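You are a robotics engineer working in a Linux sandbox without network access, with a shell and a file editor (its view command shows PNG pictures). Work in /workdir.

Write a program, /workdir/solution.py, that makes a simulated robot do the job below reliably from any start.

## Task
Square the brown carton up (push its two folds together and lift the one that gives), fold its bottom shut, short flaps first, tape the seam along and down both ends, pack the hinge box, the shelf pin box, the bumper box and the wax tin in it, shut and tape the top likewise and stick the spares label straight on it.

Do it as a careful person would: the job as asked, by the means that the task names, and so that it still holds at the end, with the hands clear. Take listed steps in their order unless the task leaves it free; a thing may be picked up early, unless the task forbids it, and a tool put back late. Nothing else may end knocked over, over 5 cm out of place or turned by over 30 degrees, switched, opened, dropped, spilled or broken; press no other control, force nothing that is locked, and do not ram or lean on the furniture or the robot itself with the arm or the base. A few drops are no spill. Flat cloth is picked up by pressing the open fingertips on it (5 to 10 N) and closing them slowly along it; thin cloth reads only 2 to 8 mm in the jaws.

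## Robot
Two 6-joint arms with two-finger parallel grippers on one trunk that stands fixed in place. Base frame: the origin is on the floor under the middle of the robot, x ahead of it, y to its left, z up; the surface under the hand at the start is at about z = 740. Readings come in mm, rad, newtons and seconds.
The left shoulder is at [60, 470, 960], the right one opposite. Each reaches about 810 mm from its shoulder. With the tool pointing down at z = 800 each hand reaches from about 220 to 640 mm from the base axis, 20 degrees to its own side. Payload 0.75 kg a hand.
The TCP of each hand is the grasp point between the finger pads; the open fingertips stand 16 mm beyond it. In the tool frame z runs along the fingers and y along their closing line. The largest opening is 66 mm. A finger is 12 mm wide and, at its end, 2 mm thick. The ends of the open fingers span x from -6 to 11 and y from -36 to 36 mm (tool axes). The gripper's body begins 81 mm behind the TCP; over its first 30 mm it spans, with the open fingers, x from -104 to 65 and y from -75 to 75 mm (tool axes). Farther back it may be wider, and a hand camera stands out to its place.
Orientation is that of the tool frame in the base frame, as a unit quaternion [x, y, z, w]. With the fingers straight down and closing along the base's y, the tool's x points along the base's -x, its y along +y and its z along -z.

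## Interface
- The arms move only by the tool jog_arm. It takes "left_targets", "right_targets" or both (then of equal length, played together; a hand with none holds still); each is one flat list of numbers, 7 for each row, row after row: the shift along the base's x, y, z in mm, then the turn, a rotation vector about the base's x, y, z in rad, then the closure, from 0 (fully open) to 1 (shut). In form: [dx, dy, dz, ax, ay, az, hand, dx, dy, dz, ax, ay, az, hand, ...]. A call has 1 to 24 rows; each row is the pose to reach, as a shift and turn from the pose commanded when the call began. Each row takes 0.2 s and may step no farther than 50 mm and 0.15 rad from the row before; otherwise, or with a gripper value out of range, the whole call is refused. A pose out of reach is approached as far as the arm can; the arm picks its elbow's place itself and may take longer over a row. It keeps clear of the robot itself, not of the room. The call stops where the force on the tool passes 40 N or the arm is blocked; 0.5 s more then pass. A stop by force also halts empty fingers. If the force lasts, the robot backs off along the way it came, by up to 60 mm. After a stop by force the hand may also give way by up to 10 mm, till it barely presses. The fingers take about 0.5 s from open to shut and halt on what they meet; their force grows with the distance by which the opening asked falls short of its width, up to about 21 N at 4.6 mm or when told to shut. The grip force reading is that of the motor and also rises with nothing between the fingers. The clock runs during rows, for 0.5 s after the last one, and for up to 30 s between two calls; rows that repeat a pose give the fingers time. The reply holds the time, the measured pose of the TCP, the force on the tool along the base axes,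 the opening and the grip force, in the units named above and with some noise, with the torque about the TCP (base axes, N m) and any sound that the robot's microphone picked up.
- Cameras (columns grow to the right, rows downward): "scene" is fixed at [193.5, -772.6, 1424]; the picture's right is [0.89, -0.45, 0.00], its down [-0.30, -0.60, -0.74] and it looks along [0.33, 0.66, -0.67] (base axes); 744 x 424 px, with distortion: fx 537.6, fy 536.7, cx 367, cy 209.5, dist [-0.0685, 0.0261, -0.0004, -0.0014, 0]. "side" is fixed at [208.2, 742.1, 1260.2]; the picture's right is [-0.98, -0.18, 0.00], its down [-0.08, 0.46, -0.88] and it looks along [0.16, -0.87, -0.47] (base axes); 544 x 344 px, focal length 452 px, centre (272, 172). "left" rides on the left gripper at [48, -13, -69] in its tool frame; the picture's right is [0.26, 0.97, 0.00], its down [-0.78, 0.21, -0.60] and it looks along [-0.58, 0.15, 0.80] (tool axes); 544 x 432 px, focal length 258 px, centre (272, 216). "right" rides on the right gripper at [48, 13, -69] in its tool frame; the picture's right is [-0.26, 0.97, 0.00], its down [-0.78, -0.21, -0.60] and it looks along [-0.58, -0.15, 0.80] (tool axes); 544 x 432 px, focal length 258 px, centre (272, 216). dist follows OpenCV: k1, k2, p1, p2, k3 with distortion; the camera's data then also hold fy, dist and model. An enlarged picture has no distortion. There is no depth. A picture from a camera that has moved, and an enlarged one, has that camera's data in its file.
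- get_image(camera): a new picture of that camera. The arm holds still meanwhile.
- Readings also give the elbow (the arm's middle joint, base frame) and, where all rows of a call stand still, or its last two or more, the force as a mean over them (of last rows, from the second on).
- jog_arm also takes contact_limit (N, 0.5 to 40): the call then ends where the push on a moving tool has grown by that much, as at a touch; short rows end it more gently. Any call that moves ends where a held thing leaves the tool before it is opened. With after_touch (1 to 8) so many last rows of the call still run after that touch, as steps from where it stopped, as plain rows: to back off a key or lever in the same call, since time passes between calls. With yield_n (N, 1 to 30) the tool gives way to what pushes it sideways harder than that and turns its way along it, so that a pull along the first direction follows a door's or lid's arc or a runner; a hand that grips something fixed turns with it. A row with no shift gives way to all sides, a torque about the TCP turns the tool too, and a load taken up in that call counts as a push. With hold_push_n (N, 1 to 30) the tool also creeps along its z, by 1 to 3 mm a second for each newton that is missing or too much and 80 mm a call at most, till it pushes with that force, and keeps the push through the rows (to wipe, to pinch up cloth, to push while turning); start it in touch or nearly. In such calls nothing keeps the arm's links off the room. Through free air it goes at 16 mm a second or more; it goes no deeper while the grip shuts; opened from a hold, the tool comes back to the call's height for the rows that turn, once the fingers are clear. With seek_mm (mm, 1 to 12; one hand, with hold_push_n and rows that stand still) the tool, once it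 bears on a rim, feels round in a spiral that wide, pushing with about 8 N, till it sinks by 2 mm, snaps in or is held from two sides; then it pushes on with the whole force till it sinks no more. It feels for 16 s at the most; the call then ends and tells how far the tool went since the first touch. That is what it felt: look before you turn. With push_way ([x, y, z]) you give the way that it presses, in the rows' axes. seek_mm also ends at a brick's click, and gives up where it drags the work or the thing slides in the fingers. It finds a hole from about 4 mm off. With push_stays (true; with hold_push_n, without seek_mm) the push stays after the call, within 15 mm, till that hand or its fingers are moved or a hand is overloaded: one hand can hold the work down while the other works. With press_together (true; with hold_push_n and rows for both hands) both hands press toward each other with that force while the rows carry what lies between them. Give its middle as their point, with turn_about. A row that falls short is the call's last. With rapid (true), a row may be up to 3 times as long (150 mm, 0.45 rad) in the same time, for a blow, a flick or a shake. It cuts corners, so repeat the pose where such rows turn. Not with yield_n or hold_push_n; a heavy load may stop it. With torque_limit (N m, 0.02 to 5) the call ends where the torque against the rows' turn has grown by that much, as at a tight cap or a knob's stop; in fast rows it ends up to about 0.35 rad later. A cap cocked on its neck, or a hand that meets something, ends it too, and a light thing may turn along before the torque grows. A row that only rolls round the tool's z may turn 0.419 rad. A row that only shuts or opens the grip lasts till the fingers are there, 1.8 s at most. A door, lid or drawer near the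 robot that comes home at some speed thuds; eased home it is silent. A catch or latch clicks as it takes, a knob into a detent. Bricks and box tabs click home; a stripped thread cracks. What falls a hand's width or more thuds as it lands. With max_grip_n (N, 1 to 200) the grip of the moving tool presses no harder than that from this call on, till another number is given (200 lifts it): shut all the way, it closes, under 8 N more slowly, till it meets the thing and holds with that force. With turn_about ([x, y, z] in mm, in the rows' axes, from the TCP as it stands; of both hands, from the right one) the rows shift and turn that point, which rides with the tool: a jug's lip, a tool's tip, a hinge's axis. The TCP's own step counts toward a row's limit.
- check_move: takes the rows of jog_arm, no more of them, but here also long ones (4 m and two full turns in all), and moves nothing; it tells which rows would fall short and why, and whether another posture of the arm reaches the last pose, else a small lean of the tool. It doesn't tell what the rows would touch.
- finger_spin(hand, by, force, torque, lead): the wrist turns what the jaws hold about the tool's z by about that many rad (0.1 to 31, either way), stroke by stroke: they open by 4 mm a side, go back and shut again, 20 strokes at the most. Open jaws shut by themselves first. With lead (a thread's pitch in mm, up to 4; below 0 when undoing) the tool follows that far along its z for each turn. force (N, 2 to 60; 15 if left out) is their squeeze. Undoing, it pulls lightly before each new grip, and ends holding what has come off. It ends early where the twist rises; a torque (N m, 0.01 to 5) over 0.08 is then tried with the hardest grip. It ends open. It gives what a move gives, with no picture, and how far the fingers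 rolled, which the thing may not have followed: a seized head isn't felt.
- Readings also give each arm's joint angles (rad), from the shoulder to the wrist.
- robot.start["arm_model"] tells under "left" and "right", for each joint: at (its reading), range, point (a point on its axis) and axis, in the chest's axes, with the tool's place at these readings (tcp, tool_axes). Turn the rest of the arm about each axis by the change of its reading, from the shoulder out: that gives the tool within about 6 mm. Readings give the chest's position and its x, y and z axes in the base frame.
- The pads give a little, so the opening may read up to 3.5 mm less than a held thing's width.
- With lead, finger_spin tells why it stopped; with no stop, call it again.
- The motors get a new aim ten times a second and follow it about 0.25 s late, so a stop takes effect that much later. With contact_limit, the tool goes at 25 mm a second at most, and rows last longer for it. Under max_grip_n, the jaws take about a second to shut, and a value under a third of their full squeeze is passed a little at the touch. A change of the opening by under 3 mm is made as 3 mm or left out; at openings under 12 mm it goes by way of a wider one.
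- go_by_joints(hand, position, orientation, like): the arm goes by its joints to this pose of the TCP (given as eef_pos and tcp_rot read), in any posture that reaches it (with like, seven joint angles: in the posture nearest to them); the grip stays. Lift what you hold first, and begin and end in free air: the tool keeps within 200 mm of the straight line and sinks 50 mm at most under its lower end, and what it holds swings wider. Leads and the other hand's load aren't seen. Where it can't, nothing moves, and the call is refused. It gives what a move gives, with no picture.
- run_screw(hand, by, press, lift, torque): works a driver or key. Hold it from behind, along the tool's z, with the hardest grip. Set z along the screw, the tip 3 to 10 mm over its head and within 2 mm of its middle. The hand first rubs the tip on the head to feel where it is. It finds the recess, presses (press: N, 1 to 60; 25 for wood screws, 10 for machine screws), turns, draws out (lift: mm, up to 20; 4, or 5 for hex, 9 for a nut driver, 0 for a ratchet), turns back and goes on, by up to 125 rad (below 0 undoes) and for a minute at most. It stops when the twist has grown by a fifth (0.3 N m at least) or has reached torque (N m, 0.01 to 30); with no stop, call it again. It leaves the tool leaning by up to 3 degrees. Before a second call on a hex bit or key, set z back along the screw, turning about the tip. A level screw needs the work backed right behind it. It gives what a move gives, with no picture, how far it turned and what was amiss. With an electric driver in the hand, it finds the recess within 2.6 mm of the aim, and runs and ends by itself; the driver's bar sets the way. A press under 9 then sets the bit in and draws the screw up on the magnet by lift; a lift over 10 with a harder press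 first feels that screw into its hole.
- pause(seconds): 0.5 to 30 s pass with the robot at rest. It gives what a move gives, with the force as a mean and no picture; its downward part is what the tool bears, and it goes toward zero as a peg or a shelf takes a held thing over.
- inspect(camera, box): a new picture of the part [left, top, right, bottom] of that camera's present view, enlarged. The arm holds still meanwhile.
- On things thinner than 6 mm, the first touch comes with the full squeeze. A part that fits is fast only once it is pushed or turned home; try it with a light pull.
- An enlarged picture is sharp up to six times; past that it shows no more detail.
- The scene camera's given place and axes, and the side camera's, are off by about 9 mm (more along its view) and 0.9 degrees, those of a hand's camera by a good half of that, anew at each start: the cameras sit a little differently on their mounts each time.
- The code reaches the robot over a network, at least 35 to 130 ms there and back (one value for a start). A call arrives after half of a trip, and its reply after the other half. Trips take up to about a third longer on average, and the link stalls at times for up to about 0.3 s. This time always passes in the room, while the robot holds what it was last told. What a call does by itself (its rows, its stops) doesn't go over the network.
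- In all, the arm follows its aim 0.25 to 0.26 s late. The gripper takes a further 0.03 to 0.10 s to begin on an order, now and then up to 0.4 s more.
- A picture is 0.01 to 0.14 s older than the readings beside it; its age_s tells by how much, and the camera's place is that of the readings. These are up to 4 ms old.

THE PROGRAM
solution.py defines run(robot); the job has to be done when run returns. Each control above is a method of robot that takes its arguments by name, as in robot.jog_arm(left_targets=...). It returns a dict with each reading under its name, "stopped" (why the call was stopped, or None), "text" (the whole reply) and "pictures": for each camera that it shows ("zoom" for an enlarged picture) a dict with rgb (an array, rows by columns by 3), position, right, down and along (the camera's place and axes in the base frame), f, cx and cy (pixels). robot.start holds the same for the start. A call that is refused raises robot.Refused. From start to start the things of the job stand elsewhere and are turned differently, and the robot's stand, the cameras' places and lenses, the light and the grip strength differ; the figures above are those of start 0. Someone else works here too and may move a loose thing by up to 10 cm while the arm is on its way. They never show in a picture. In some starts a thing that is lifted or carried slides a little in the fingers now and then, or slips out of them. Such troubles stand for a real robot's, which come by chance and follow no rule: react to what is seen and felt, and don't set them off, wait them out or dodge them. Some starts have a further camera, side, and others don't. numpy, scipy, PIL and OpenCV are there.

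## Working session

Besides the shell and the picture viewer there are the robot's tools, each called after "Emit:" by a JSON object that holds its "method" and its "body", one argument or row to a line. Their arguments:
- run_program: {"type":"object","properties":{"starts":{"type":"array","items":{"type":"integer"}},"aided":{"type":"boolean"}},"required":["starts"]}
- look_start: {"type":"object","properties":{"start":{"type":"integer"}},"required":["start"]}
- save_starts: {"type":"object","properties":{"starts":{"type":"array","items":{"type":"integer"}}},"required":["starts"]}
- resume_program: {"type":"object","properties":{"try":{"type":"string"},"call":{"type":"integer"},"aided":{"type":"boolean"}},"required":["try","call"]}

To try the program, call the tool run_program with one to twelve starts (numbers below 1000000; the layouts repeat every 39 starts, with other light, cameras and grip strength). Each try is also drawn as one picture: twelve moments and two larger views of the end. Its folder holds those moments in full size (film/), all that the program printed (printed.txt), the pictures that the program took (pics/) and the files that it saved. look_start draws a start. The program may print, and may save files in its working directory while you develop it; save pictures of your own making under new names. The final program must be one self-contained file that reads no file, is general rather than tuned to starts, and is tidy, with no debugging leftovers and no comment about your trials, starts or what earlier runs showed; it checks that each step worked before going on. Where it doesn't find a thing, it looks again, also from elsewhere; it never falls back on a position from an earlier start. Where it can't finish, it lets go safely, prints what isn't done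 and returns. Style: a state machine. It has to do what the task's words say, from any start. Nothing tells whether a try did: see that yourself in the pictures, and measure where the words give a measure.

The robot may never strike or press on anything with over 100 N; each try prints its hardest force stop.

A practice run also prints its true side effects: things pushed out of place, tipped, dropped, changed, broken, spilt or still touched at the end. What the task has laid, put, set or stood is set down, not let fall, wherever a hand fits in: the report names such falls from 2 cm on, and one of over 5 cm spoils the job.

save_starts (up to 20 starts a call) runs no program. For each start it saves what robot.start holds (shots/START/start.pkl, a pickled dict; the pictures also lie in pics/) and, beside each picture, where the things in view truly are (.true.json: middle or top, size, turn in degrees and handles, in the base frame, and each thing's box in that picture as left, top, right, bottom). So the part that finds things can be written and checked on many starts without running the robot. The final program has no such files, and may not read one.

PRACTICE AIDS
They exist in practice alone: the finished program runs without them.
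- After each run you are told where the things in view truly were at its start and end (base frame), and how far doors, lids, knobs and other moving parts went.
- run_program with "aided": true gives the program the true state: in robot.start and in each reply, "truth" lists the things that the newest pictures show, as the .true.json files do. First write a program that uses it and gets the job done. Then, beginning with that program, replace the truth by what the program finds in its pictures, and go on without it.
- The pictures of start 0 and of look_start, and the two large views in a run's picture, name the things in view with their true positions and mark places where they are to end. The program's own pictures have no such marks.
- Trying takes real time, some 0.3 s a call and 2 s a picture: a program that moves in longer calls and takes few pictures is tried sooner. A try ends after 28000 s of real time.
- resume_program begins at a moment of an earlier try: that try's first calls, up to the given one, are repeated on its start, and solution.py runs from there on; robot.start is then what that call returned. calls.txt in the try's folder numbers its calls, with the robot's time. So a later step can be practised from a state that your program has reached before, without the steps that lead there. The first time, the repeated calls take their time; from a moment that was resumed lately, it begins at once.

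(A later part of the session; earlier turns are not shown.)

```bash
cd /workdir && cat src/e_prepare.py src/z_job.py
```

```text
# ------------------------------------------------------------ getting ready

class Preparing(Worker):
    """The states that find the things and make room for the carton."""

    SURVEY = {  # postures that show the table from many sides
        LEFT: ((0.75, 0.19, 1.22, 0.4, 1.49, 0.61), (-0.1, 0.23, 2.28, 1.41, 1.31, -0.13),
               (0.34, 0.32, 1.9, 1.64, 0.67, 1.56), (1.36, -0.31, 2.4, -0.98, 0.89, 0.16),
               (1.35, 0.79, 0.96, -0.97, 0.92, 2.54), (1, 0.91, 0.7, -0.27, 0.77, 1.64),
               (1.32, 0.79, 0.99, -0.76, 1.37, 0.74), (0.8, 0.68, 0.88, -0.1, 1.52, -0.93),
               (1.6, 0.86, 0.84, -1.1, 1.68, -2.26), (0.53, 0.13, 1.25, 0.3, 1.77, 0.52)),
        RIGHT: ((0.34, -0.04, 1.48, 0.4, 1.7, 0.28), (-0.42, 0.42, 1.91, 1.5, 1.22, 1.64),
                (0.16, -0.16, 2.52, 1.86, 0.82, 0.3), (0.66, -0.15, 2.5, 1.8, 0.48, -0.72),
                (0.64, 0.06, 2.13, 0.64, 0.36, -1.66), (1.14, 0.82, 0.76, -0.55, 1.58, 0.76),
                (1.31, 0.86, 0.92, -1.05, 1.89, -0.25), (1.28, 0.84, 0.9, -1.21, 1.63, -2.04),
                (1.03, 0.83, 0.79, -0.67, 1.3, -2.56), (-0.06, -0.06, 1.47, 0.05, 1.88, -0.06))}

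    def __init__(self, robot):
        super().__init__(robot)
        self.flat, self.carton, self.feeder, self.label, self.gun = Flat(), Carton(), Feeder(), Label(), Gun()
        self.goods = [Good("hinge box", "blue", 100, 52, 40), Good("wax tin", "yellow", 54, 54, 34, True),
                      Good("shelf pin box", "red", 70, 45, 30), Good("bumper box", "green", 75, 48, 25)]
        self.things = [self.flat, self.carton, self.feeder, self.gun, *self.goods]
        self.views, self.points, self.table = [], None, None
        self.failures, self.progress, self.reached = Counter(), None, set()
        self.tape = np.zeros(len(Carton.PIECES), bool)
        self.former = None  # the carton as it was before it was turned
        self.packed, self.sealed = [], False
        self.carrying = None  # the hand, the good, the hold, and where the good was taken
        self.lost = None  # a thing that is not where it should be
        self.bench = self.station = None  # where the carton is squared up, and where it stands to be shut

    def calibrate(self):
        """Look at the table from many postures, and work the errors of the arms out."""
        self.park(*HANDS)
        change = len(self.views) * vec(0.003, -0.002, 0, 0, 0, 0.003)
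        for h in HANDS:
            for q in self.SURVEY[h]:
                self.sweep({h: [vec(*q) + change]})
                self.views.append(self.view(h))
            self.sweep({h: [self.PARK]})
        self.points = calibrate(self.views)
        for h, arm in self.arms.items():
            arm.table_tone = table_tone([view for view in self.views if view.arm is arm])
        return self.survey

    def survey(self):
        self.table = Table(self.views)
        overviews = [self.views[i] for i in (0, 9, -10, -1)]
        things = [self.flat, self.feeder, self.gun, *self.goods]
        for thing in things:
            if not (thing.search(overviews, self.table) or thing.search(self.views, self.table)):
                self.find(thing)
        level(self.arms.values(), self.points, [self.flat, self.feeder, *self.goods])
        for view in self.views:
            view.settle()
        self.table = Table(self.views)
        for thing in things:
            thing.refit(overviews)
        self.views = []
        return self.lay_out

    def find(self, thing):
        """Look for a thing about where it was last, and then all over the table, from one place after another."""
        if thing.place is not None:
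            target = thing.pose()[0]
            for h, tilts in itertools.product(HANDS if target[1] > -100 else HANDS[::-1], ((15, 25, 35), (40, 50))):
                azimuth = heading(self.arms[h].shoulder - target)
                self.make_way(h)
                with suppress(Failure):
                    views = self.look(target, 340, {h: [(azimuth + a, tilt) for tilt in tilts for a in (0, 35, -35)]})
                    if thing.search(views, self.table, near=280):
                        return
        for i in (0, 9, 5, 6):
            views = []
            for h in HANDS:
                self.make_way(h)
                with suppress(Failure):
                    self.travel({h: vec(*self.SURVEY[h][i])}, 0)
                    views.append(self.view(h))
            if views and any(thing.search(part, self.table) for part in (views, views[:1], views[1:])):
                return
        raise Failure(f"the {thing.name} is not to be found")

    def confirm(self, thing, view, within=20):
        """Bring a thing's place up to date from a close view; False if it has moved."""
        before = thing.place
        if not (thing.refit([view]) or thing.search([view], self.table, near=130)):
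            self.lost = thing
            raise Failure(f"the {thing.name} is not where it was")
        if thing in self.goods and self.flat.place is not None:
            on_flat = distances(thing.boxes()[0].points(20), self.flat.boxes()).min() < -2
            thing.foot = TABLE + 11 * on_flat
            thing.refit([view])
        return np.linalg.norm((thing.place - before)[:2]) < within and abs(wrap(thing.place[2] - before[2], 180)) < within

    def reach(self, hand, thing, way):
        """Lower the open hand round a thing, after a last look that it is still there. way() gives the poses."""
        self.place({hand: way()[1]}, 1.5)
        high = way()[0]
        if not self.confirm(thing, self.view(hand), 9):
            self.move({hand: [high]})
            raise Failure(f"the {thing.name} has been moved")
        _, above, grasp = way()[:3]
        self.place({hand: above}, 1.5, 1)
        self.move({hand: [blend(above, grasp, 0.3)]}, 15)
        self.move({hand: [grasp]}, 15, contact_limit=14)
        if apart(self.pose(hand), grasp)[0] > 9:
            raise Failure(f"the fingers do not get round the {thing.name}")
        if apart(self.pose(hand), grasp)[0] > 2.5:
            self.move({hand: [grasp]})

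    # Moving the goods

    def holds(self, good):
        """Poses of the hand in a good's frame, the upright ones first."""
        for pitch, roll in ((0, 0), (17, 0), (-17, 0), (30, 0), (-27, 0), (43, 0), (17, 12), (17, -12), (35, 12), (35, -12)):
            for yaw in range(0, 360, 30 if good.is_round else 180):
                R = rz(yaw) @ rx(roll) @ lean(-EX, pitch)
                lowest = (finger_points(good.size[1]) @ R.T)[:, 2].min()
                yield max(good.size[2] - 12, 5 - lowest) * EZ, R

    def approach(self, good, hold, place=None):
        grasp = held(good.pose(place), hold)
        return [shifted(grasp, 130 * unit(EZ - grasp[1][:, 2])), shifted(grasp, 44 * EZ), grasp]

    def take(self, hand, good, hold):
        """Grip a good that the hand hovers over."""
        arm = self.arms[hand]
        arm.grip = 0
        self.reach(hand, good, lambda: self.approach(good, hold))
        self.grip({hand: 1}, max_grip_n=16)
        if not self.has(hand, good):
            raise Failure(f"the {good.name} is not in the grip")
        arm.load, arm.carried = 1.2 * EZ, (good.bulk[0].points(25) - hold[0]) @ hold[1]
        self.carrying, good.place, good.foot = (hand, good, hold, good.place), None, TABLE

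    def has(self, hand, good):
        return -5 < self.opening(hand) - good.size[1] < 5

    def carry(self, way, step, **options):
        """Move the hand that holds a good, and make sure that it still does."""
        hand, good, *_ = self.carrying
        self.move({hand: way}, step, **options)
        if not self.has(hand, good):
            raise Failure(f"the {good.name} has slipped out of the grip")

    def let_go(self, place, way):
        """Open the hand on its good, which stands at a place, and draw it back along a way."""
        hand, good, *_ = self.carrying
        self.arms[hand].unload()
        self.carrying, good.place = None, vec(*place)
        self.move({hand: [self.arms[hand].aim]}, free=False)
        self.grip({hand: closure(good.size[1] + 10)}, max_grip_n=200)
        self.move({hand: way}, step=25)

    def carriage(self, good, hold, place, height):
        """The way from where a good is to a place on the table."""
        start, end = held(good.pose(), hold), held(good.pose(place), hold)
        return [start, shifted(start, height * EZ), shifted(end, height * EZ), end]

    def plan_transfer(self, hand, good, places):
        """A hold, a place and a carrying height that bring a good to the first of these places that works."""
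        arm, boxes = self.arms[hand], self.obstacles(good, self.flat)
        best = 0, None
        for hold in self.holds(good):
            mark, Q = self.rate(hand, self.approach(good, hold), boxes, 0)
            if mark <= best[0]:
                continue
            for place in places:
                path = np.linspace(good.bulk[0].moved(*good.pose()).points(25), good.boxes(place)[0].points(25), 12)
                height = next(z for z in (12, 28, 52, 88) if z == 88 or distances(path + z * EZ, self.obstacles(good)).min() > 8)
                way = [*self.carriage(good, hold, place, height), *self.approach(good, hold, place)[1::-1]]
                both = min(mark, self.rate(hand, way, boxes, closure(good.size[1] + 12), Q[-1])[0])
                if both > best[0]:
                    best = both, (hold, place, height, Q[0])
                if both > min(0.8, mark - 0.1):
                    break
            if best[0] > 0.7:
                break
        return best[1]

    def transfer(self, hand, good, places):
        """Move a good to one of these places; False if this hand cannot."""
        for _ in range(3):
            plan = self.plan_transfer(hand, good, places)
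            if not plan:
                return False
            hold, place, height, q = plan
            self.make_way(hand)
            self.travel({hand: q}, 0)
            if self.confirm(good, self.view(hand)):
                break
        else:
            raise Failure(f"the {good.name} does not stay in its place")
        self.take(hand, good, hold)
        self.carry([shifted(self.arms[hand].aim, height * EZ), shifted(held(good.pose(place), hold), height * EZ)], 25)
        self.set_down(place)
        return True

    def set_down(self, place):
        hand, good, hold, _ = self.carrying
        *away, down = self.approach(good, hold, place)
        self.place({hand: shifted(down, 7 * EZ)}, 2.5, 1, step=15)
        self.carry([shifted(down, -EZ)], 4, free=False)
        self.let_go(place, away[::-1])
        self.confirm(good, self.view(hand))

    def put_back(self):
        """Take the good that is being carried back to where it was."""
        hand, good, hold, origin = self.carrying
        self.withdraw(hand)
        self.make_way(hand)
        self.travel(self.choose([0], lambda _: {hand: self.approach(good, hold, origin)})[1])
        self.carry(self.approach(good, hold, origin)[1:2], 25)
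        self.set_down(origin)
        return self.assess

    def make_way(self, hand):
        """Get the other hand out of the way."""
        self.park(LEFT if hand == RIGHT else RIGHT)

    def free_places(self, good, xs, ys, yaws, room=(), without=()):
        """Places on the table where a good fits with room for the fingers, the nearest first."""
        boxes, found = [*self.obstacles(good, *without), *room], []
        reach = good.bulk[0].points(25)
        for place in corners(xs, ys, yaws):
            p, R = good.pose(place)
            if (self.table.inside(p + 0.8 * reach @ R.T).min() > 0 and distances(p + reach @ R.T, boxes).min() > 10
                    and distances(p + corners((-15, 15), (-good.size[1] / 2, good.size[1] / 2), (20,)) @ R.T, boxes).min() > 24):
                found.append(place)
        return sorted(found, key=lambda place: np.linalg.norm((place - good.place)[:2])
                      + 0.3 * abs(wrap(place[2] - good.place[2], 360)))

    def make_room(self, good, places, keep_off):
        """Move a neighbour away that keeps the fingers from a good, or from the first of the places that it is to go to."""
        x, y = good.size[:2] / 2 + (12, 38)
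        room = [Box.spanning((-x, x), (-y, y), (0, 100)).moved(*good.pose(place)) for place in (None, *places[:1])]
        for other in sorted(self.unpacked(), key=lambda other: np.linalg.norm((other.place - good.place)[:2])):
            if other is not good and distances(other.boxes()[0].points(15), room).min() < 0:
                if self.transfer(LEFT, other, self.spare_places(other, room + keep_off)):
                    return True
        return False

    def nudge(self, good):
        """Slide a good under the fingertips to where the fingers get round it."""
        boxes, steps = self.obstacles(good), vec(-140, -110, -85, *range(-60, 61, 15), 85, 110)
        outline = good.boxes()[0].points(15)
        room = min(distances(outline, boxes).min() - 1, 5)

        def helps(place):
            move = (place - good.place) * (1, 1, 0)
            return (np.linalg.norm(move) > 19 and distances(np.linspace(outline, outline + move, 8), boxes).min() > room
                    and any(self.rate(LEFT, self.approach(good, hold, place), boxes, 0)[0] > 0.8 for hold in list(self.holds(good))[:4]))

        def way(option):
            place, tilt, hand, roll, aside = option
            centre, axes = good.pose()
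            back, inner = rz(aside) @ unit((self.arms[hand].shoulder - centre) * (1, 1, 0)), good.size / 2 - 18
            spot = axes @ np.clip(0.7 * tilt * back @ axes, -inner, inner) * (1, 1, 0) + good.size[2] * EZ
            touch, there = (tip_at(p + spot, lean(back, tilt) @ rz(roll), 3.5 + 6 * np.cos(np.radians(roll)) * (tilt > 0))
                            for p in (centre, good.pose(place)[0]))
            return {hand: [shifted(touch, -110 * touch[1][:, 2]), touch, there, shifted(there, 60 * EZ)]}

        places = filter(helps, self.free_places(good, good.place[0] + steps, good.place[1] + steps, [good.place[2]]))
        options = itertools.product(itertools.islice(places, 2), (0, 14, 22, 30, 36), HANDS, (0, 180), (0, 15, -15, 30, -30, 60, -60))
        option, postures = self.choose(options, way, boxes, 1)
        place, _, hand, *_ = option
        self.make_way(hand)
        self.travel(postures, 0)
        if self.confirm(good, self.view(hand), 9):
            _, touch, there, _ = way(option)[hand]
            self.grip({hand: 1})
            self.place({hand: shifted(touch, 8 * EZ)})
            self.slide(hand, touch, there, 6)
            self.withdraw(hand)
            self.grip({hand: 0})
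            good.place = place
            self.confirm(good, self.view(hand))
        return self.assess

    def slide(self, hand, touch, there, force):
        """Press the fingertips on a thing, take it along over the table, and lift them off."""
        self.move({hand: [touch]}, 8, {hand: [ZERO, -force * EZ]})
        self.move({hand: [there]}, 10, {hand: force * (unit(there[0] - touch[0]) / 2 - EZ)})
        self.lift_off({hand: [40 * EZ]})

    def spare_places(self, good, keep_off):
        yaws = [good.place[2]] if good.is_round else range(0, 360, 30)
        return self.free_places(good, np.arange(220, 560, 15), np.arange(35, 440, 15), yaws, keep_off)[:40]

    def unpacked(self):
        return [good for good in self.goods if good not in self.packed]

    def work_room(self):
        """The part of the table that the carton and the hands need."""
        fold = Box.spanning((-150, 150), (-206, 275), (0, 100))
        return [Box.spanning((0, self.station[0] + 175), (-500, 85), (TABLE, TABLE + 100)),
                *(fold.moved(*self.flat.pose(place)) for place in (self.flat.place, self.bench))]

    def clear(self):
        """Set the goods aside that are in the way."""
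        room = self.work_room()
        crowding = [good for good in self.goods if distances(good.boxes()[0].points(15), room).min() < 0]
        if not crowding:
            return self.drag
        for good in sorted(crowding, key=lambda good: -good.place[1]):
            if self.transfer(LEFT, good, self.spare_places(good, room)):
                return self.clear
        for good in crowding:
            if (self.make_room(good, [], room)
                    or self.transfer(RIGHT, good, self.free_places(good, np.arange(280, 400, 15), (0, 20, 40), range(0, 360, 30)))):
                return self.clear
        return self.nudge(max(crowding, key=lambda good: good.place[1]))


# --------------------------------------------------------------------- the job

class Job(Labelling):
    """The state machine. A state does one step and returns the next state; most return to `assess`."""

    MOST_STEPS, MOST_FAILURES = 200, 6

    def work(self):
        state = self.calibrate
        for _ in range(self.MOST_STEPS):
            state = self.step(state)
            if state is None:
                return
            if max(self.failures.values(), default=0) >= self.MOST_FAILURES:
                break
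        self.give_up()

    def step(self, state):
        try:
            return state()
        except (Failure, self.robot.Refused) as failure:
            print(f"{state.__name__}: {failure}")
            self.failures[state.__name__] += 1
            self.progress = None
            return self.recover

    def assess(self):
        """Go on with the step that the carton needs. If that is the one just done, it has not worked."""
        state = self.needed()
        progress = state.__name__, len(self.packed), self.carton.across
        if progress == self.progress:
            self.failures[state.__name__] += 1
        elif progress not in self.reached:
            self.failures.clear()
        self.progress = progress
        self.reached.add(progress)
        return state

    def needed(self):
        carton = self.carton
        if self.bench is None:
            return self.lay_out
        if self.flat.place is not None:
            return self.clear
        if self.label.stuck:
            return self.finish
        if self.gun.astray and self.failures["fetch_gun"] < 4:
            return self.fetch_gun
        views = self.see_carton()
        if self.sealed:
            return self.fetch_label
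        if carton.lying:
            return self.stand if carton.floored or carton.shear > 84 - self.failures["square"] else self.square
        if carton.across:
            return self.spin
        if (np.abs(carton.place - (*self.station, 0)) > (16, 16, 6)).any() and self.failures["shift"] < 2:
            return self.shift
        self.failures["shift"] = 0
        if carton.floored and self.unpacked():
            return self.flare if carton.long.max() > -30 else self.pack
        if carton.long.min() < 78:
            return self.fold_short if carton.short.min() < 85 else self.fold_long
        self.tape = carton.taped(views) | (carton.credit >= 1)
        if not self.tape[:9].all():
            return self.hold_seam
        if not self.tape.all():
            return self.spin
        self.sealed = carton.floored
        return self.fetch_label if self.sealed else self.roll

    def recover(self):
        """After a failure: put down what the hands still hold, take them out of the work, and go on from what is to be seen."""
        if self.views or self.table is None:
            return self.calibrate
        if self.label.hold is not None:
            self.withdraw(RIGHT)
            return self.stick_label
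        if self.gun.hold is not None or self.carrying:
            hand, thing, hold = self.carrying[:3] if self.carrying else (RIGHT, self.gun, self.gun.hand())
            self.grip({hand: 1}, max_grip_n=16 if self.carrying else 200)
            self.wait(1)
            if self.has(hand, thing) if self.carrying else self.has_gun():
                self.withdraw(hand)
                return self.put_back if self.carrying else self.return_gun
            p, R = held(self.pose(hand), inverse(hold))
            self.arms[hand].unload()
            self.gun.astray |= thing is self.gun
            self.lost, thing.place, self.gun.hold, self.carrying = thing, vec(*p[:2], heading(R[:, 0])), None, None
        for h, arm in self.arms.items():
            if arm.grip == 1 and self.opening(h) > 1.5:
                self.grip({h: closure(self.opening(h) + 25)}, max_grip_n=200)
            arm.unload()
            self.withdraw(h)
        for h in (*HANDS, LEFT):
            with suppress(Failure):
                self.park(h)
        return self.seek if self.lost else self.assess

    def seek(self):
        """Find the thing that has been moved or has slipped."""
        thing = self.lost
        self.find(thing)
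        self.lost = None
        if thing in self.goods and self.carton.floored and (np.abs(thing.place - self.carton.place)[:2] < (85, 120)).all():
            self.stow(thing)
        return self.assess

    def finish(self):
        """Make sure that the label lies on the carton, and take the hands away."""
        self.make_way(RIGHT)
        skew = self.label_skew()
        self.park(RIGHT)
        print(f"The carton is packed, taped and labelled; the label is {abs(skew):.0f} degrees off the seam.")

    def give_up(self):
        """Put down what can be put down, take the hands away, and say what is left."""
        def park():
            self.park(*HANDS)

        if (state := self.step(self.recover)) in (self.return_gun, self.put_back):
            self.step(state)
        self.step(park)
        carton = self.carton
        done = {"squaring the carton up": carton.place is not None and carton.shear > 79,
                "shutting and taping the bottom": carton.floored or self.tape.all(),
                **{f"packing the {good.name}": good in self.packed for good in self.goods},
                "shutting and taping the top": self.sealed,
                "sticking the label on": False}
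        print("Not done:", ", ".join(step for step in done if not done[step]))


def run(robot):
    Job(robot).work()
```

```bash
cd /workdir && cat src/f_erect.py
```

```text
# ------------------------------------------- squaring the carton, turning it

class Squaring(namedtuple("Squaring", "origin axes x shift flip slant")):
    """The hands' poses while the flat carton opens to an angle: the left one blocks a fold, the right one lifts the other.

    They meet the folds at x, and take the carton to the right by shift."""

    TILT = 18

    def point(self, angle, y, z):
        return self.origin + self.axes @ vec(self.x, y - self.shift * np.clip((angle - 66) / 20, 0, 1), z)

    def lifter(self, angle, out=0, up=0, depth=None):
        """One fingertip reaches below the top of the fold by depth; by default so far that the other comes to bear."""
        cos, sin = np.cos(np.radians(angle)), np.sin(np.radians(angle))
        depth = depth or np.interp(angle, (70, 84), (16, 20.4))
        y = -35 - 171 * cos - 3.7 * sin + depth * min(np.tan(np.radians(self.TILT)), cos / sin)
        return tip_at(self.point(angle, y - out, 7 + 170 * sin - depth + up),
                      self.axes @ rx(self.TILT) @ rz(90 - 90 * self.flip) @ DOWN, 3.5, -33 * self.flip)

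    def blocker(self, angle, out=0, up=0):
        """Once the wall is steep, the fingertips leave the table and the hand leans away from it."""
        (azimuth, tilt), steep = self.slant, np.interp(angle, (62, 82), (0, 1))
        return tip_at(self.point(angle, 204 + out, 13 * np.sin(np.radians(tilt)) + up + 22 * steep),
                      lean(self.axes @ rz(azimuth) @ EY, tilt + steep * (36 - tilt)) @ rz(180))


class Erecting(Preparing):
    """The states that square the carton up, stand it on an end, spin it and roll it over."""

    def lay_out(self):
        """Choose where the carton is to be squared up and where it is to stand."""
        def cost(move):
            return np.linalg.norm(move[:2]) / 600 + abs(move[2] - swing) / 50

        self.station = self.choose_station(-150)
        swing = np.clip(self.flat.place[2], -8, 16) - self.flat.place[2]
        moves = sorted(corners(np.arange(-135, 91, 15), np.arange(-45, 106, 15), {swing, swing / 2, 0}), key=cost)
        fixed = [TRUNK, *self.feeder.boxes(), *self.gun.boxes()]
        best = -np.inf, None
        for move in moves:
            place = self.flat.place + move
            if move.any() and distances(self.flat.boxes(place)[0].points(25), fixed).min() < 12:
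                continue
            mark = self.plan_squaring(place, fixed)[0] - cost(move)
            if mark > best[0]:
                best = mark, place
            if best[0] > 0.8 - cost(move):
                break
        self.bench = best[1]
        return self.clear

    def choose_station(self, y):
        """A place near this y at which the carton has room to spin."""
        wish = vec(np.clip(self.table.front + 110, 350, 385), y)
        places = corners(wish[0] + np.arange(-15, 16, 5), y + np.arange(-60, 61, 5), (TABLE + 20,))
        room = distances(places[:, None] + drum(0, 0, 152, (0,)), [*self.feeder.boxes(), *self.gun.boxes()]).min(1)
        return places[np.argmax(10 * np.minimum(room, 22) - np.linalg.norm(places[:, :2] - wish, axis=1)), :2]

    def see_carton(self, hands=HANDS):
        """Look at the carton from both sides and bring what is known of it up to date.

        Once its bottom is shut, its outline is much the same every way up; the tape tells whether it has turned."""
        guesses = [self.carton, *filter(None, [self.former])]
        for tilts, turns in (((45, 35, 55), (10, 30, -10, 50)), ((30, 20), (50, 70, 30))):
            sights = {h: [(SIDE[h] * (90 + turn_), tilt) for turn_ in turns for tilt in tilts] for h in hands}
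            views = self.look(self.carton.pose()[0] + 20 * EZ, 400, sights)
            fits = [copy.copy(guess) for guess in guesses]
            marks = [guess.refit(views, self.table) for guess in fits]
            if max(marks) > 0.7:
                marks = [mark + 0.05 * guess.taped(views, -1 if guess.floored else 1).sum() for mark, guess in zip(marks, fits)]
                marks[0] += 0.08
                vars(self.carton).update(vars(fits[np.argmax(marks)]))
                self.former, self.marks = None, marks
                return views
        raise Failure("the carton is not as it should be")

    def see_flat(self):
        centre = self.flat.pose()[0]
        views = self.look(centre, 400, {h: [(SIDE[h] * (90 + a), tilt) for tilt in (35, 45) for a in (10, 30, 50)] for h in HANDS})
        if not (self.flat.refit(views) or self.flat.search(views, self.table)):
            self.find(self.flat)

    def drag(self):
        """Slide the flat carton under the fingertips to where it can be squared up. Towed by an end, it turns as well."""
        flat, spread = self.flat, 15000.0  # the square of the radius at which the table's friction acts
        for _ in range(7):
            self.see_flat()
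            centre, axes = flat.pose()
            (across, along, _), swing = (self.bench - flat.place) * (1, 1, 0) @ axes, np.radians(self.bench[2] - flat.place[2])
            if np.hypot(across, along) < 12 and abs(swing) < 0.11:
                break
            if abs(swing) > 0.11:
                across = np.copysign(max(abs(across), spread * abs(swing) / 140), across)
            lever = np.clip(-spread * swing * across / (across ** 2 + 400), -140, 140)

            def way(option):
                share, azimuth, tilt = option
                y = 10 + share * lever
                move = axes @ vec(across * (1 + (y - 10) ** 2 / spread), along, 0)
                touch = tip_at(centre + axes @ vec(0, y, np.interp(y, (35, 204), (13, 7))), axes @ rz(azimuth) @ lean(-EX, tilt), 3.5)
                there = shifted(touch, move + 8 * unit(move))
                return {RIGHT: [shifted(touch, 40 * EZ), touch, there, shifted(there, 40 * EZ)]}

            option, postures = self.choose(itertools.product((1, 0.6, 0.3, 0), (90, 45, 0, 135), (0, 8)), way, self.obstacles(flat), 0)
            _, touch, there, _ = way(option)[RIGHT]
            self.travel(postures, 0)
            self.place({RIGHT: shifted(touch, 8 * EZ)})
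            self.slide(RIGHT, touch, there, 8)
            flat.place = flat.place + axes @ vec(across, along, 0) + vec(0, 0, np.degrees(-option[0] * lever * across / spread))
        else:
            self.see_flat()
        return self.crack

    def plan_squaring(self, place, boxes, angle=2):
        """The mark of the best way to square the carton up at a place, that way, and the postures to begin in."""
        origin, axes = self.flat.pose(place)
        tube = Carton()
        for shift in (0, 30, 60, 90, 120):
            tube.place, tube.shear = vec(*(origin + axes @ vec(0, 146 - shift, 0))[:2], place[2]), 135
            if min(distances(box.points(30), boxes).min() for box in tube.boxes()) > 12:
                break
        best = -np.inf, None, None
        for x in (-10, -25, 8):
            lifts = []
            for flip in (1, -1):
                plan = Squaring(origin, axes, x, shift, flip, None)
                way = [plan.lifter(angle, 12, 50), plan.lifter(angle, 12, 4), *map(plan.lifter, np.linspace(angle + 8, 135, 6))]
                lifts.append((*self.rate(RIGHT, way, boxes, 0), plan))
            lift_mark, lift, plan = max(lifts, key=lambda result: result[0])
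            if lift_mark <= best[0]:
                continue
            for slant in ((0, 25), (20, 25), (35, 25), (0, 30), (20, 30), (35, 30), (20, 35), (35, 35)):
                plan = plan._replace(slant=slant)
                way = [plan.blocker(0, 8, 50), plan.blocker(0, 8), plan.blocker(90), plan.blocker(90, 90, 90)]
                mark, block = self.rate(LEFT, way, boxes, 1)
                mark = min(lift_mark, mark - (slant[1] - 25) / 20)
                if mark > max(best[0], -0.6):
                    best = mark, plan, {LEFT: block[0], RIGHT: lift[0]}
                if best[0] > 0.8:
                    return best
        return best

    def reach_folds(self, angle):
        """Set the left fingertips on the table beside one fold, with the right hand over the other."""
        _, plan, postures = self.plan_squaring(self.flat.place if angle == 2 else self.bench,
                                               self.obstacles(self.flat, self.carton), angle)
        if not plan:
            raise Failure("the hands cannot get at the carton's folds")
        self.arms[LEFT].grip, self.arms[RIGHT].grip = 1, 0
        self.travel(postures)
        self.place({LEFT: plan.blocker(0, 8, 6), RIGHT: plan.lifter(angle, 12, 9 if angle == 2 else 0)})
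        self.move({LEFT: [plan.blocker(0, 8)]}, 4, {LEFT: [ZERO, -8 * EZ]})
        return plan

    def push_folds(self, plan, stages, up=0, depth=None):
        """Go through stages: angle, gap, push along the carton, and how hard the left and the right hand press down."""
        along = plan.axes[:, 1]
        self.move({LEFT: [plan.blocker(a, gap) for a, gap, *_ in stages[1:]],
                   RIGHT: [plan.lifter(a, gap, up, depth) for a, gap, *_ in stages[1:]]}, 7,
                  {LEFT: [-f * along - z * EZ for *_, f, z, _ in stages], RIGHT: [f * along - z * EZ for *_, f, _, z in stages]})

    def crack(self):
        """Push the folds together and lift the one that gives. Lying flat, it gives only to a push at mid thickness."""
        plan = self.reach_folds(2)
        self.move({RIGHT: [plan.lifter(2, 12, 0, 12)]}, 4, {RIGHT: [ZERO, -5 * EZ]})
        up = self.pose(RIGHT)[0][2] - self.arms[RIGHT].aim[0][2] + (1, 2.5, -0.5, 4, -2)[self.failures["crack"] % 5]
        self.place({RIGHT: plan.lifter(2, 8, up, 3.5)}, 1, 3)
        give = max(abs(np.diff([arm.lead(arm.q, k * plan.axes[:, 1])[0] for k in (0, 1)])[0]) for arm in self.arms.values())
        push = min(16, 0.105 / give)
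        stages = [(2, 8, 0, 8, 0), *((2, 0, f, 10, 0) for f in np.linspace(2, push, 5))]
        self.push_folds(plan, stages, up, 3.5)
        span = apart(*map(self.pose, HANDS))[0]
        stages = [stages[-1], *((a, 0, push, 10, 0) for a in (6, 10, 16)), (22, 0, 0.8 * push, 8, 0), (30, 0, 0.6 * push, 6, 0)]
        self.push_folds(plan, stages, up, 3.5)
        opened = 3 < span - apart(*map(self.pose, HANDS))[0] < 27
        stages = [stages[-1], *((a, 0, 7, 5, 0) for a in (40, 50, 60, 50, 40))] if opened else [(30, 0, 0, 3, 0)]
        self.push_folds(plan, [*stages, (30, 0, 3, 3, 0), *((a, 4, 0, 2, 0) for a in (22, 12, 5)[:1 if opened else 3])], up, 3.5)
        self.move({h: [shifted(self.pose(h), SIDE[h] * 20 * plan.axes[:, 1] + z * EZ) for z in (3, 60)] for h in HANDS})
        if not opened:
            raise Failure("the carton does not open")
        self.carton.place, self.carton.shear, self.flat.place = self.flat.place, 16, None
        return self.assess

    def square(self):
        """Push on, and bend the walls so far past square that they spring back to square."""
        carton = self.carton
        self.bench = carton.place - rz(carton.place[2]) @ vec(0, 84 - 85 * np.cos(np.radians(carton.shear)), 0)
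        plan = self.reach_folds(carton.shear)
        stages = [(a, 0, 7, 5 * (a < 60), 0) for a in np.linspace(carton.shear, 82, 10)]
        self.push_folds(plan, [(carton.shear, 8, 0, 8, 0), *stages, (87, 0, 7, 0, 5), (92, 0, 6, 0, 10), (97, 0, 6, 0, 16)])
        self.move({LEFT: [plan.blocker(90, 25, 25), plan.blocker(90, 90, 90)]})
        self.withdraw(LEFT)
        self.move({RIGHT: [plan.lifter(a) for a in range(106, 135, 7)]}, 10, {RIGHT: 5 * plan.axes[:, 1] - 14 * EZ})
        self.wait(10)
        plan = plan._replace(origin=plan.origin - plan.shift * plan.axes[:, 1], shift=0)
        self.move({RIGHT: [plan.lifter(a, 0, 4) for a in range(127, 70, -7)]}, 12, free=False)
        self.move({RIGHT: [plan.lifter(72, 15, 20), plan.lifter(72, 20, 70)]})
        carton.place, carton.shear = vec(*plan.point(90, 75, 0)[:2], carton.place[2]), 86
        return self.assess

    def spin(self):
        """Give the standing carton a quarter turn: two fingertips push opposite walls."""
        carton = self.carton
        across = carton.across
        start, end = carton.place + vec(0, 0, 90) * across, vec(*self.station, -90)
        half, lever = (124, 60) if across else (89, 90)
        height, shares = carton.pose()[0][2] + 30, np.linspace(0, 1, 10)

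        def at(h, style, k, out=0, up=0):
            x, y, yaw = start + k * (end - start)
            point = vec(x, y, height + up) + SIDE[h] * rz(yaw) @ vec(-half - out - np.interp(yaw, (-45, 0), (0, 8)), lever, 0)
            return tip_at(point, lean(rz(style[0]) @ EY * SIDE[h], style[1]), -3)

        def way(h, style):
            return [at(h, style, 0, 20, 65), at(h, style, 0, 18), *(at(h, style, k) for k in shares),
                    at(h, style, 1, 20), at(h, style, 1, 20, 65)]

        ways, postures = {}, {}
        for h in HANDS:
            styles = itertools.product((2 - 6 * SIDE[h], -12 * SIDE[h], 8 * SIDE[h]), (50, 42, 58, 35))
            style, posture = self.choose(styles, lambda style: {h: way(h, style)}, self.obstacles(carton), 1)
            ways[h], postures[h] = way(h, style), posture[h]
        self.travel(postures, 1)
        self.place({h: ways[h][1] for h in HANDS}, 3)
        self.former, carton.place = copy.copy(carton), vec(*self.station, 0 if across else -90)
        carton.credit = carton.credit[::-1] if across else carton.credit + self.tape
        pushes = [ZERO, *(rz(-90 * k) @ EX * (0.5 + 1.5 * carton.floored) for k in shares), ZERO]
        self.move({h: ways[h][2:-1] for h in HANDS}, 12, {h: SIDE[h] * np.array(pushes) for h in HANDS})
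        self.move({h: ways[h][-1:] for h in HANDS})
        return self.assess

    def shift(self):
        """Clamp the standing carton by its ends and slide it to its station."""
        carton = self.carton
        start, goal, height = carton.place, vec(*self.station, 0), carton.pose()[0][2] + 32

        def at(h, slant, k, out=0, up=0):
            x, y, yaw = start + k * (goal - start)
            back = SIDE[h] * rz(yaw) @ EY
            return tip_at(vec(x, y, height + up) + (124 + out) * back, lean(back, slant), -6)

        def ways(slant):
            return {h: [at(h, slant, 0, 30, 70), at(h, slant, 0, 14), at(h, slant, 1), at(h, slant, 1, 30, 70)] for h in HANDS}

        slant, postures = self.choose((80, 76, 68, 58), ways, self.obstacles(carton), 0)
        clamp = 7 + 2 * carton.floored
        stages = [(0, 0, 0), (0, 0, 0), (0, 0, 3), (0, 0, clamp), (1, 0, clamp), (1, 0, clamp), (1, 0, 3), (1, 0, 0), (1, 4, 0), (1, 20, 0)]
        drag = (0.5 + carton.floored) * unit((goal - start) * (1, 1, 0))
        self.travel(postures, 0)
        self.place({h: way[1] for h, way in ways(slant).items()})
        self.move({h: [at(h, slant, k, out) for k, out, _ in stages[1:]] for h in HANDS}, 8,
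                  {h: [-SIDE[h] * f * EY + drag * k * (f > 0) for k, _, f in stages] for h in HANDS})
        carton.place = goal
        self.move({h: way[-1:] for h, way in ways(slant).items()})
        return self.assess

    def roll(self):
        """Clamp the carton by its ends and roll it away from the robot, so that its open end faces the robot."""
        carton = self.carton
        start, fixed = carton.place, self.obstacles(carton)

        def pose(goal, angle, lift=0):
            x, y, yaw = start + angle / 90 * (goal - start)
            t = np.radians(angle)
            return vec(x, y, TABLE + 89 * np.sin(t) + 136 * np.cos(t) + lift), rz(yaw) @ ry(angle)

        def at(h, option, angle, lift=0, out=0):
            slant, x, goal, twist = option
            back = SIDE[h] * EY
            return held(pose(goal, angle, lift), tip_at(x * EX + (124 + out) * back, ry(-twist) @ lean(back, slant), -6))

        def ways(option):
            return {h: [shifted(at(h, option, 0, 0, 30), 60 * EZ), at(h, option, 0, 0, 14), *(at(h, option, a, 14) for a in (0, 30, 60, 90)),
                        at(h, option, 90, -2, 22), shifted(at(h, option, 90, 0, 40), 90 * EZ)] for h in HANDS}

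        def room(goal):
            body = Box.spanning((-89, 89), (-124, 124), (-136, 53)).points(30)
            return min(distances(p + body @ R.T, fixed).min() for p, R in (pose(goal, a) for a in (30, 60, 90)))

        def ease(goal):
            rolled.place = goal
            return min(self.plan_standing(rolled, station)[0], 0.8)

        def squeeze(stages, step):
            self.move({h: [at(h, option, *stage[:3]) for stage in stages[1:]] for h in HANDS}, step,
                      {h: [-SIDE[h] * f * EY + 0.6 * (lift > 0) * EZ for _, lift, _, f in stages] for h in HANDS})
            return apart(*map(self.pose, HANDS))[0]

        rolled, station = Carton(), self.choose_station(-155)
        rolled.floored = True
        goals = corners((460, 435, 410), start[1] + vec(0, -25, 25, -50, 50, -75), (0,))
        goals = [(ease(goal), goal) for goal in goals if room(goal) > 10]
        goals = [goal for mark, goal in sorted(goals, key=lambda item: -item[0]) if mark > 0.3][:10]
        option, postures = self.choose(itertools.product((79, 76), (-30, -50), goals, (45, 60, 30)), ways, fixed, 0)
        self.travel(postures, 0)
        self.place({h: way[1] for h, way in ways(option).items()})
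        span = squeeze([(0, 0, 0, f) for f in (0, 0, 3, 6, 9)], 6)
        self.former, self.station, rolled.place = copy.copy(carton), station, option[2]
        vars(carton).update(vars(rolled))
        for angles in ((0, 0, 10, 20, 30), (30, 40, 50), (50, 60, 70), (70, 80, 90)):
            if squeeze([(a, 14, 0, 9) for a in angles], 15) < span - 16:
                self.move({h: [shifted(self.pose(h), 50 * SIDE[h] * EY + z * EZ) for z in (10, 50)] for h in HANDS}, 15, free=False)
                raise Failure("the carton has slipped from between the hands")
        squeeze([(90, 14, 0, 9), *((90, -2, out, f) for out, f in ((0, 9), (0, 6.5), (0, 4), (0, 2), (0, 0), (3, 0), (8, 0), (22, 0)))], 6)
        self.move({h: way[-1:] for h, way in ways(option).items()})
        return self.assess

    def plan_standing(self, carton, station):
        """The mark of the best way to pinch a lying carton's upper flap and swing it up, that way, and the posture to begin in."""
        start, yaw, shear = carton.pose()[0], carton.place[2], np.radians(carton.shear)
        rise, boxes = 52.5 if carton.floored else 136, self.obstacles(self.carton)
        best = -1, None, None
        for skew, y, flip in itertools.product((25, 40, 10, 55), (0, -25), (1, -1)):
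            def at(angle, lift=0, depth=115):
                k, t = angle / 90, np.radians(angle)
                centre = vec(*(start[:2] + k * (station - start[:2])), TABLE + 89 * np.cos(t) + rise * np.sin(t) + lift)
                hold = vec(86.5 * np.sin(shear), y - 86.5 * np.cos(shear), depth), frame(rx(skew) @ -EZ, flip * EX)
                return held((centre, rz(yaw * (1 - k)) @ ry(angle - 90)), hold)

            way = [at(0, depth=170), at(0), *(at(a, 22) for a in range(10, 81, 10)), at(90, 14), at(90), at(90, depth=175)]
            mark, Q = self.rate(RIGHT, way, boxes, 0.3)
            if mark > best[0]:
                best = mark, way, Q[0]
            if mark > 0.85:
                break
        return best

    def stand(self):
        """Pinch the upper flap of the lying carton and swing it up, so that the carton stands on its other end."""
        carton, arm = self.carton, self.arms[RIGHT]
        mark, way, posture = self.plan_standing(carton, self.station)
        if mark < -0.1:
            raise Failure("the hand cannot get at the carton's upper flap")
        before, grasp, *swing, down, off = way
        self.park(LEFT)
        self.travel({RIGHT: posture}, 0.3)
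        self.place({RIGHT: before})
        self.place({RIGHT: grasp}, step=20)
        self.grip({RIGHT: 1})
        self.former, arm.load = copy.copy(carton), 1.2 * EZ
        carton.lying, carton.place = False, vec(*self.station, 0)
        self.move({RIGHT: [*swing, down]}, 15)
        arm.load = ZERO
        self.grip({RIGHT: 0.5})
        self.move({RIGHT: [off]})
        return self.assess
```

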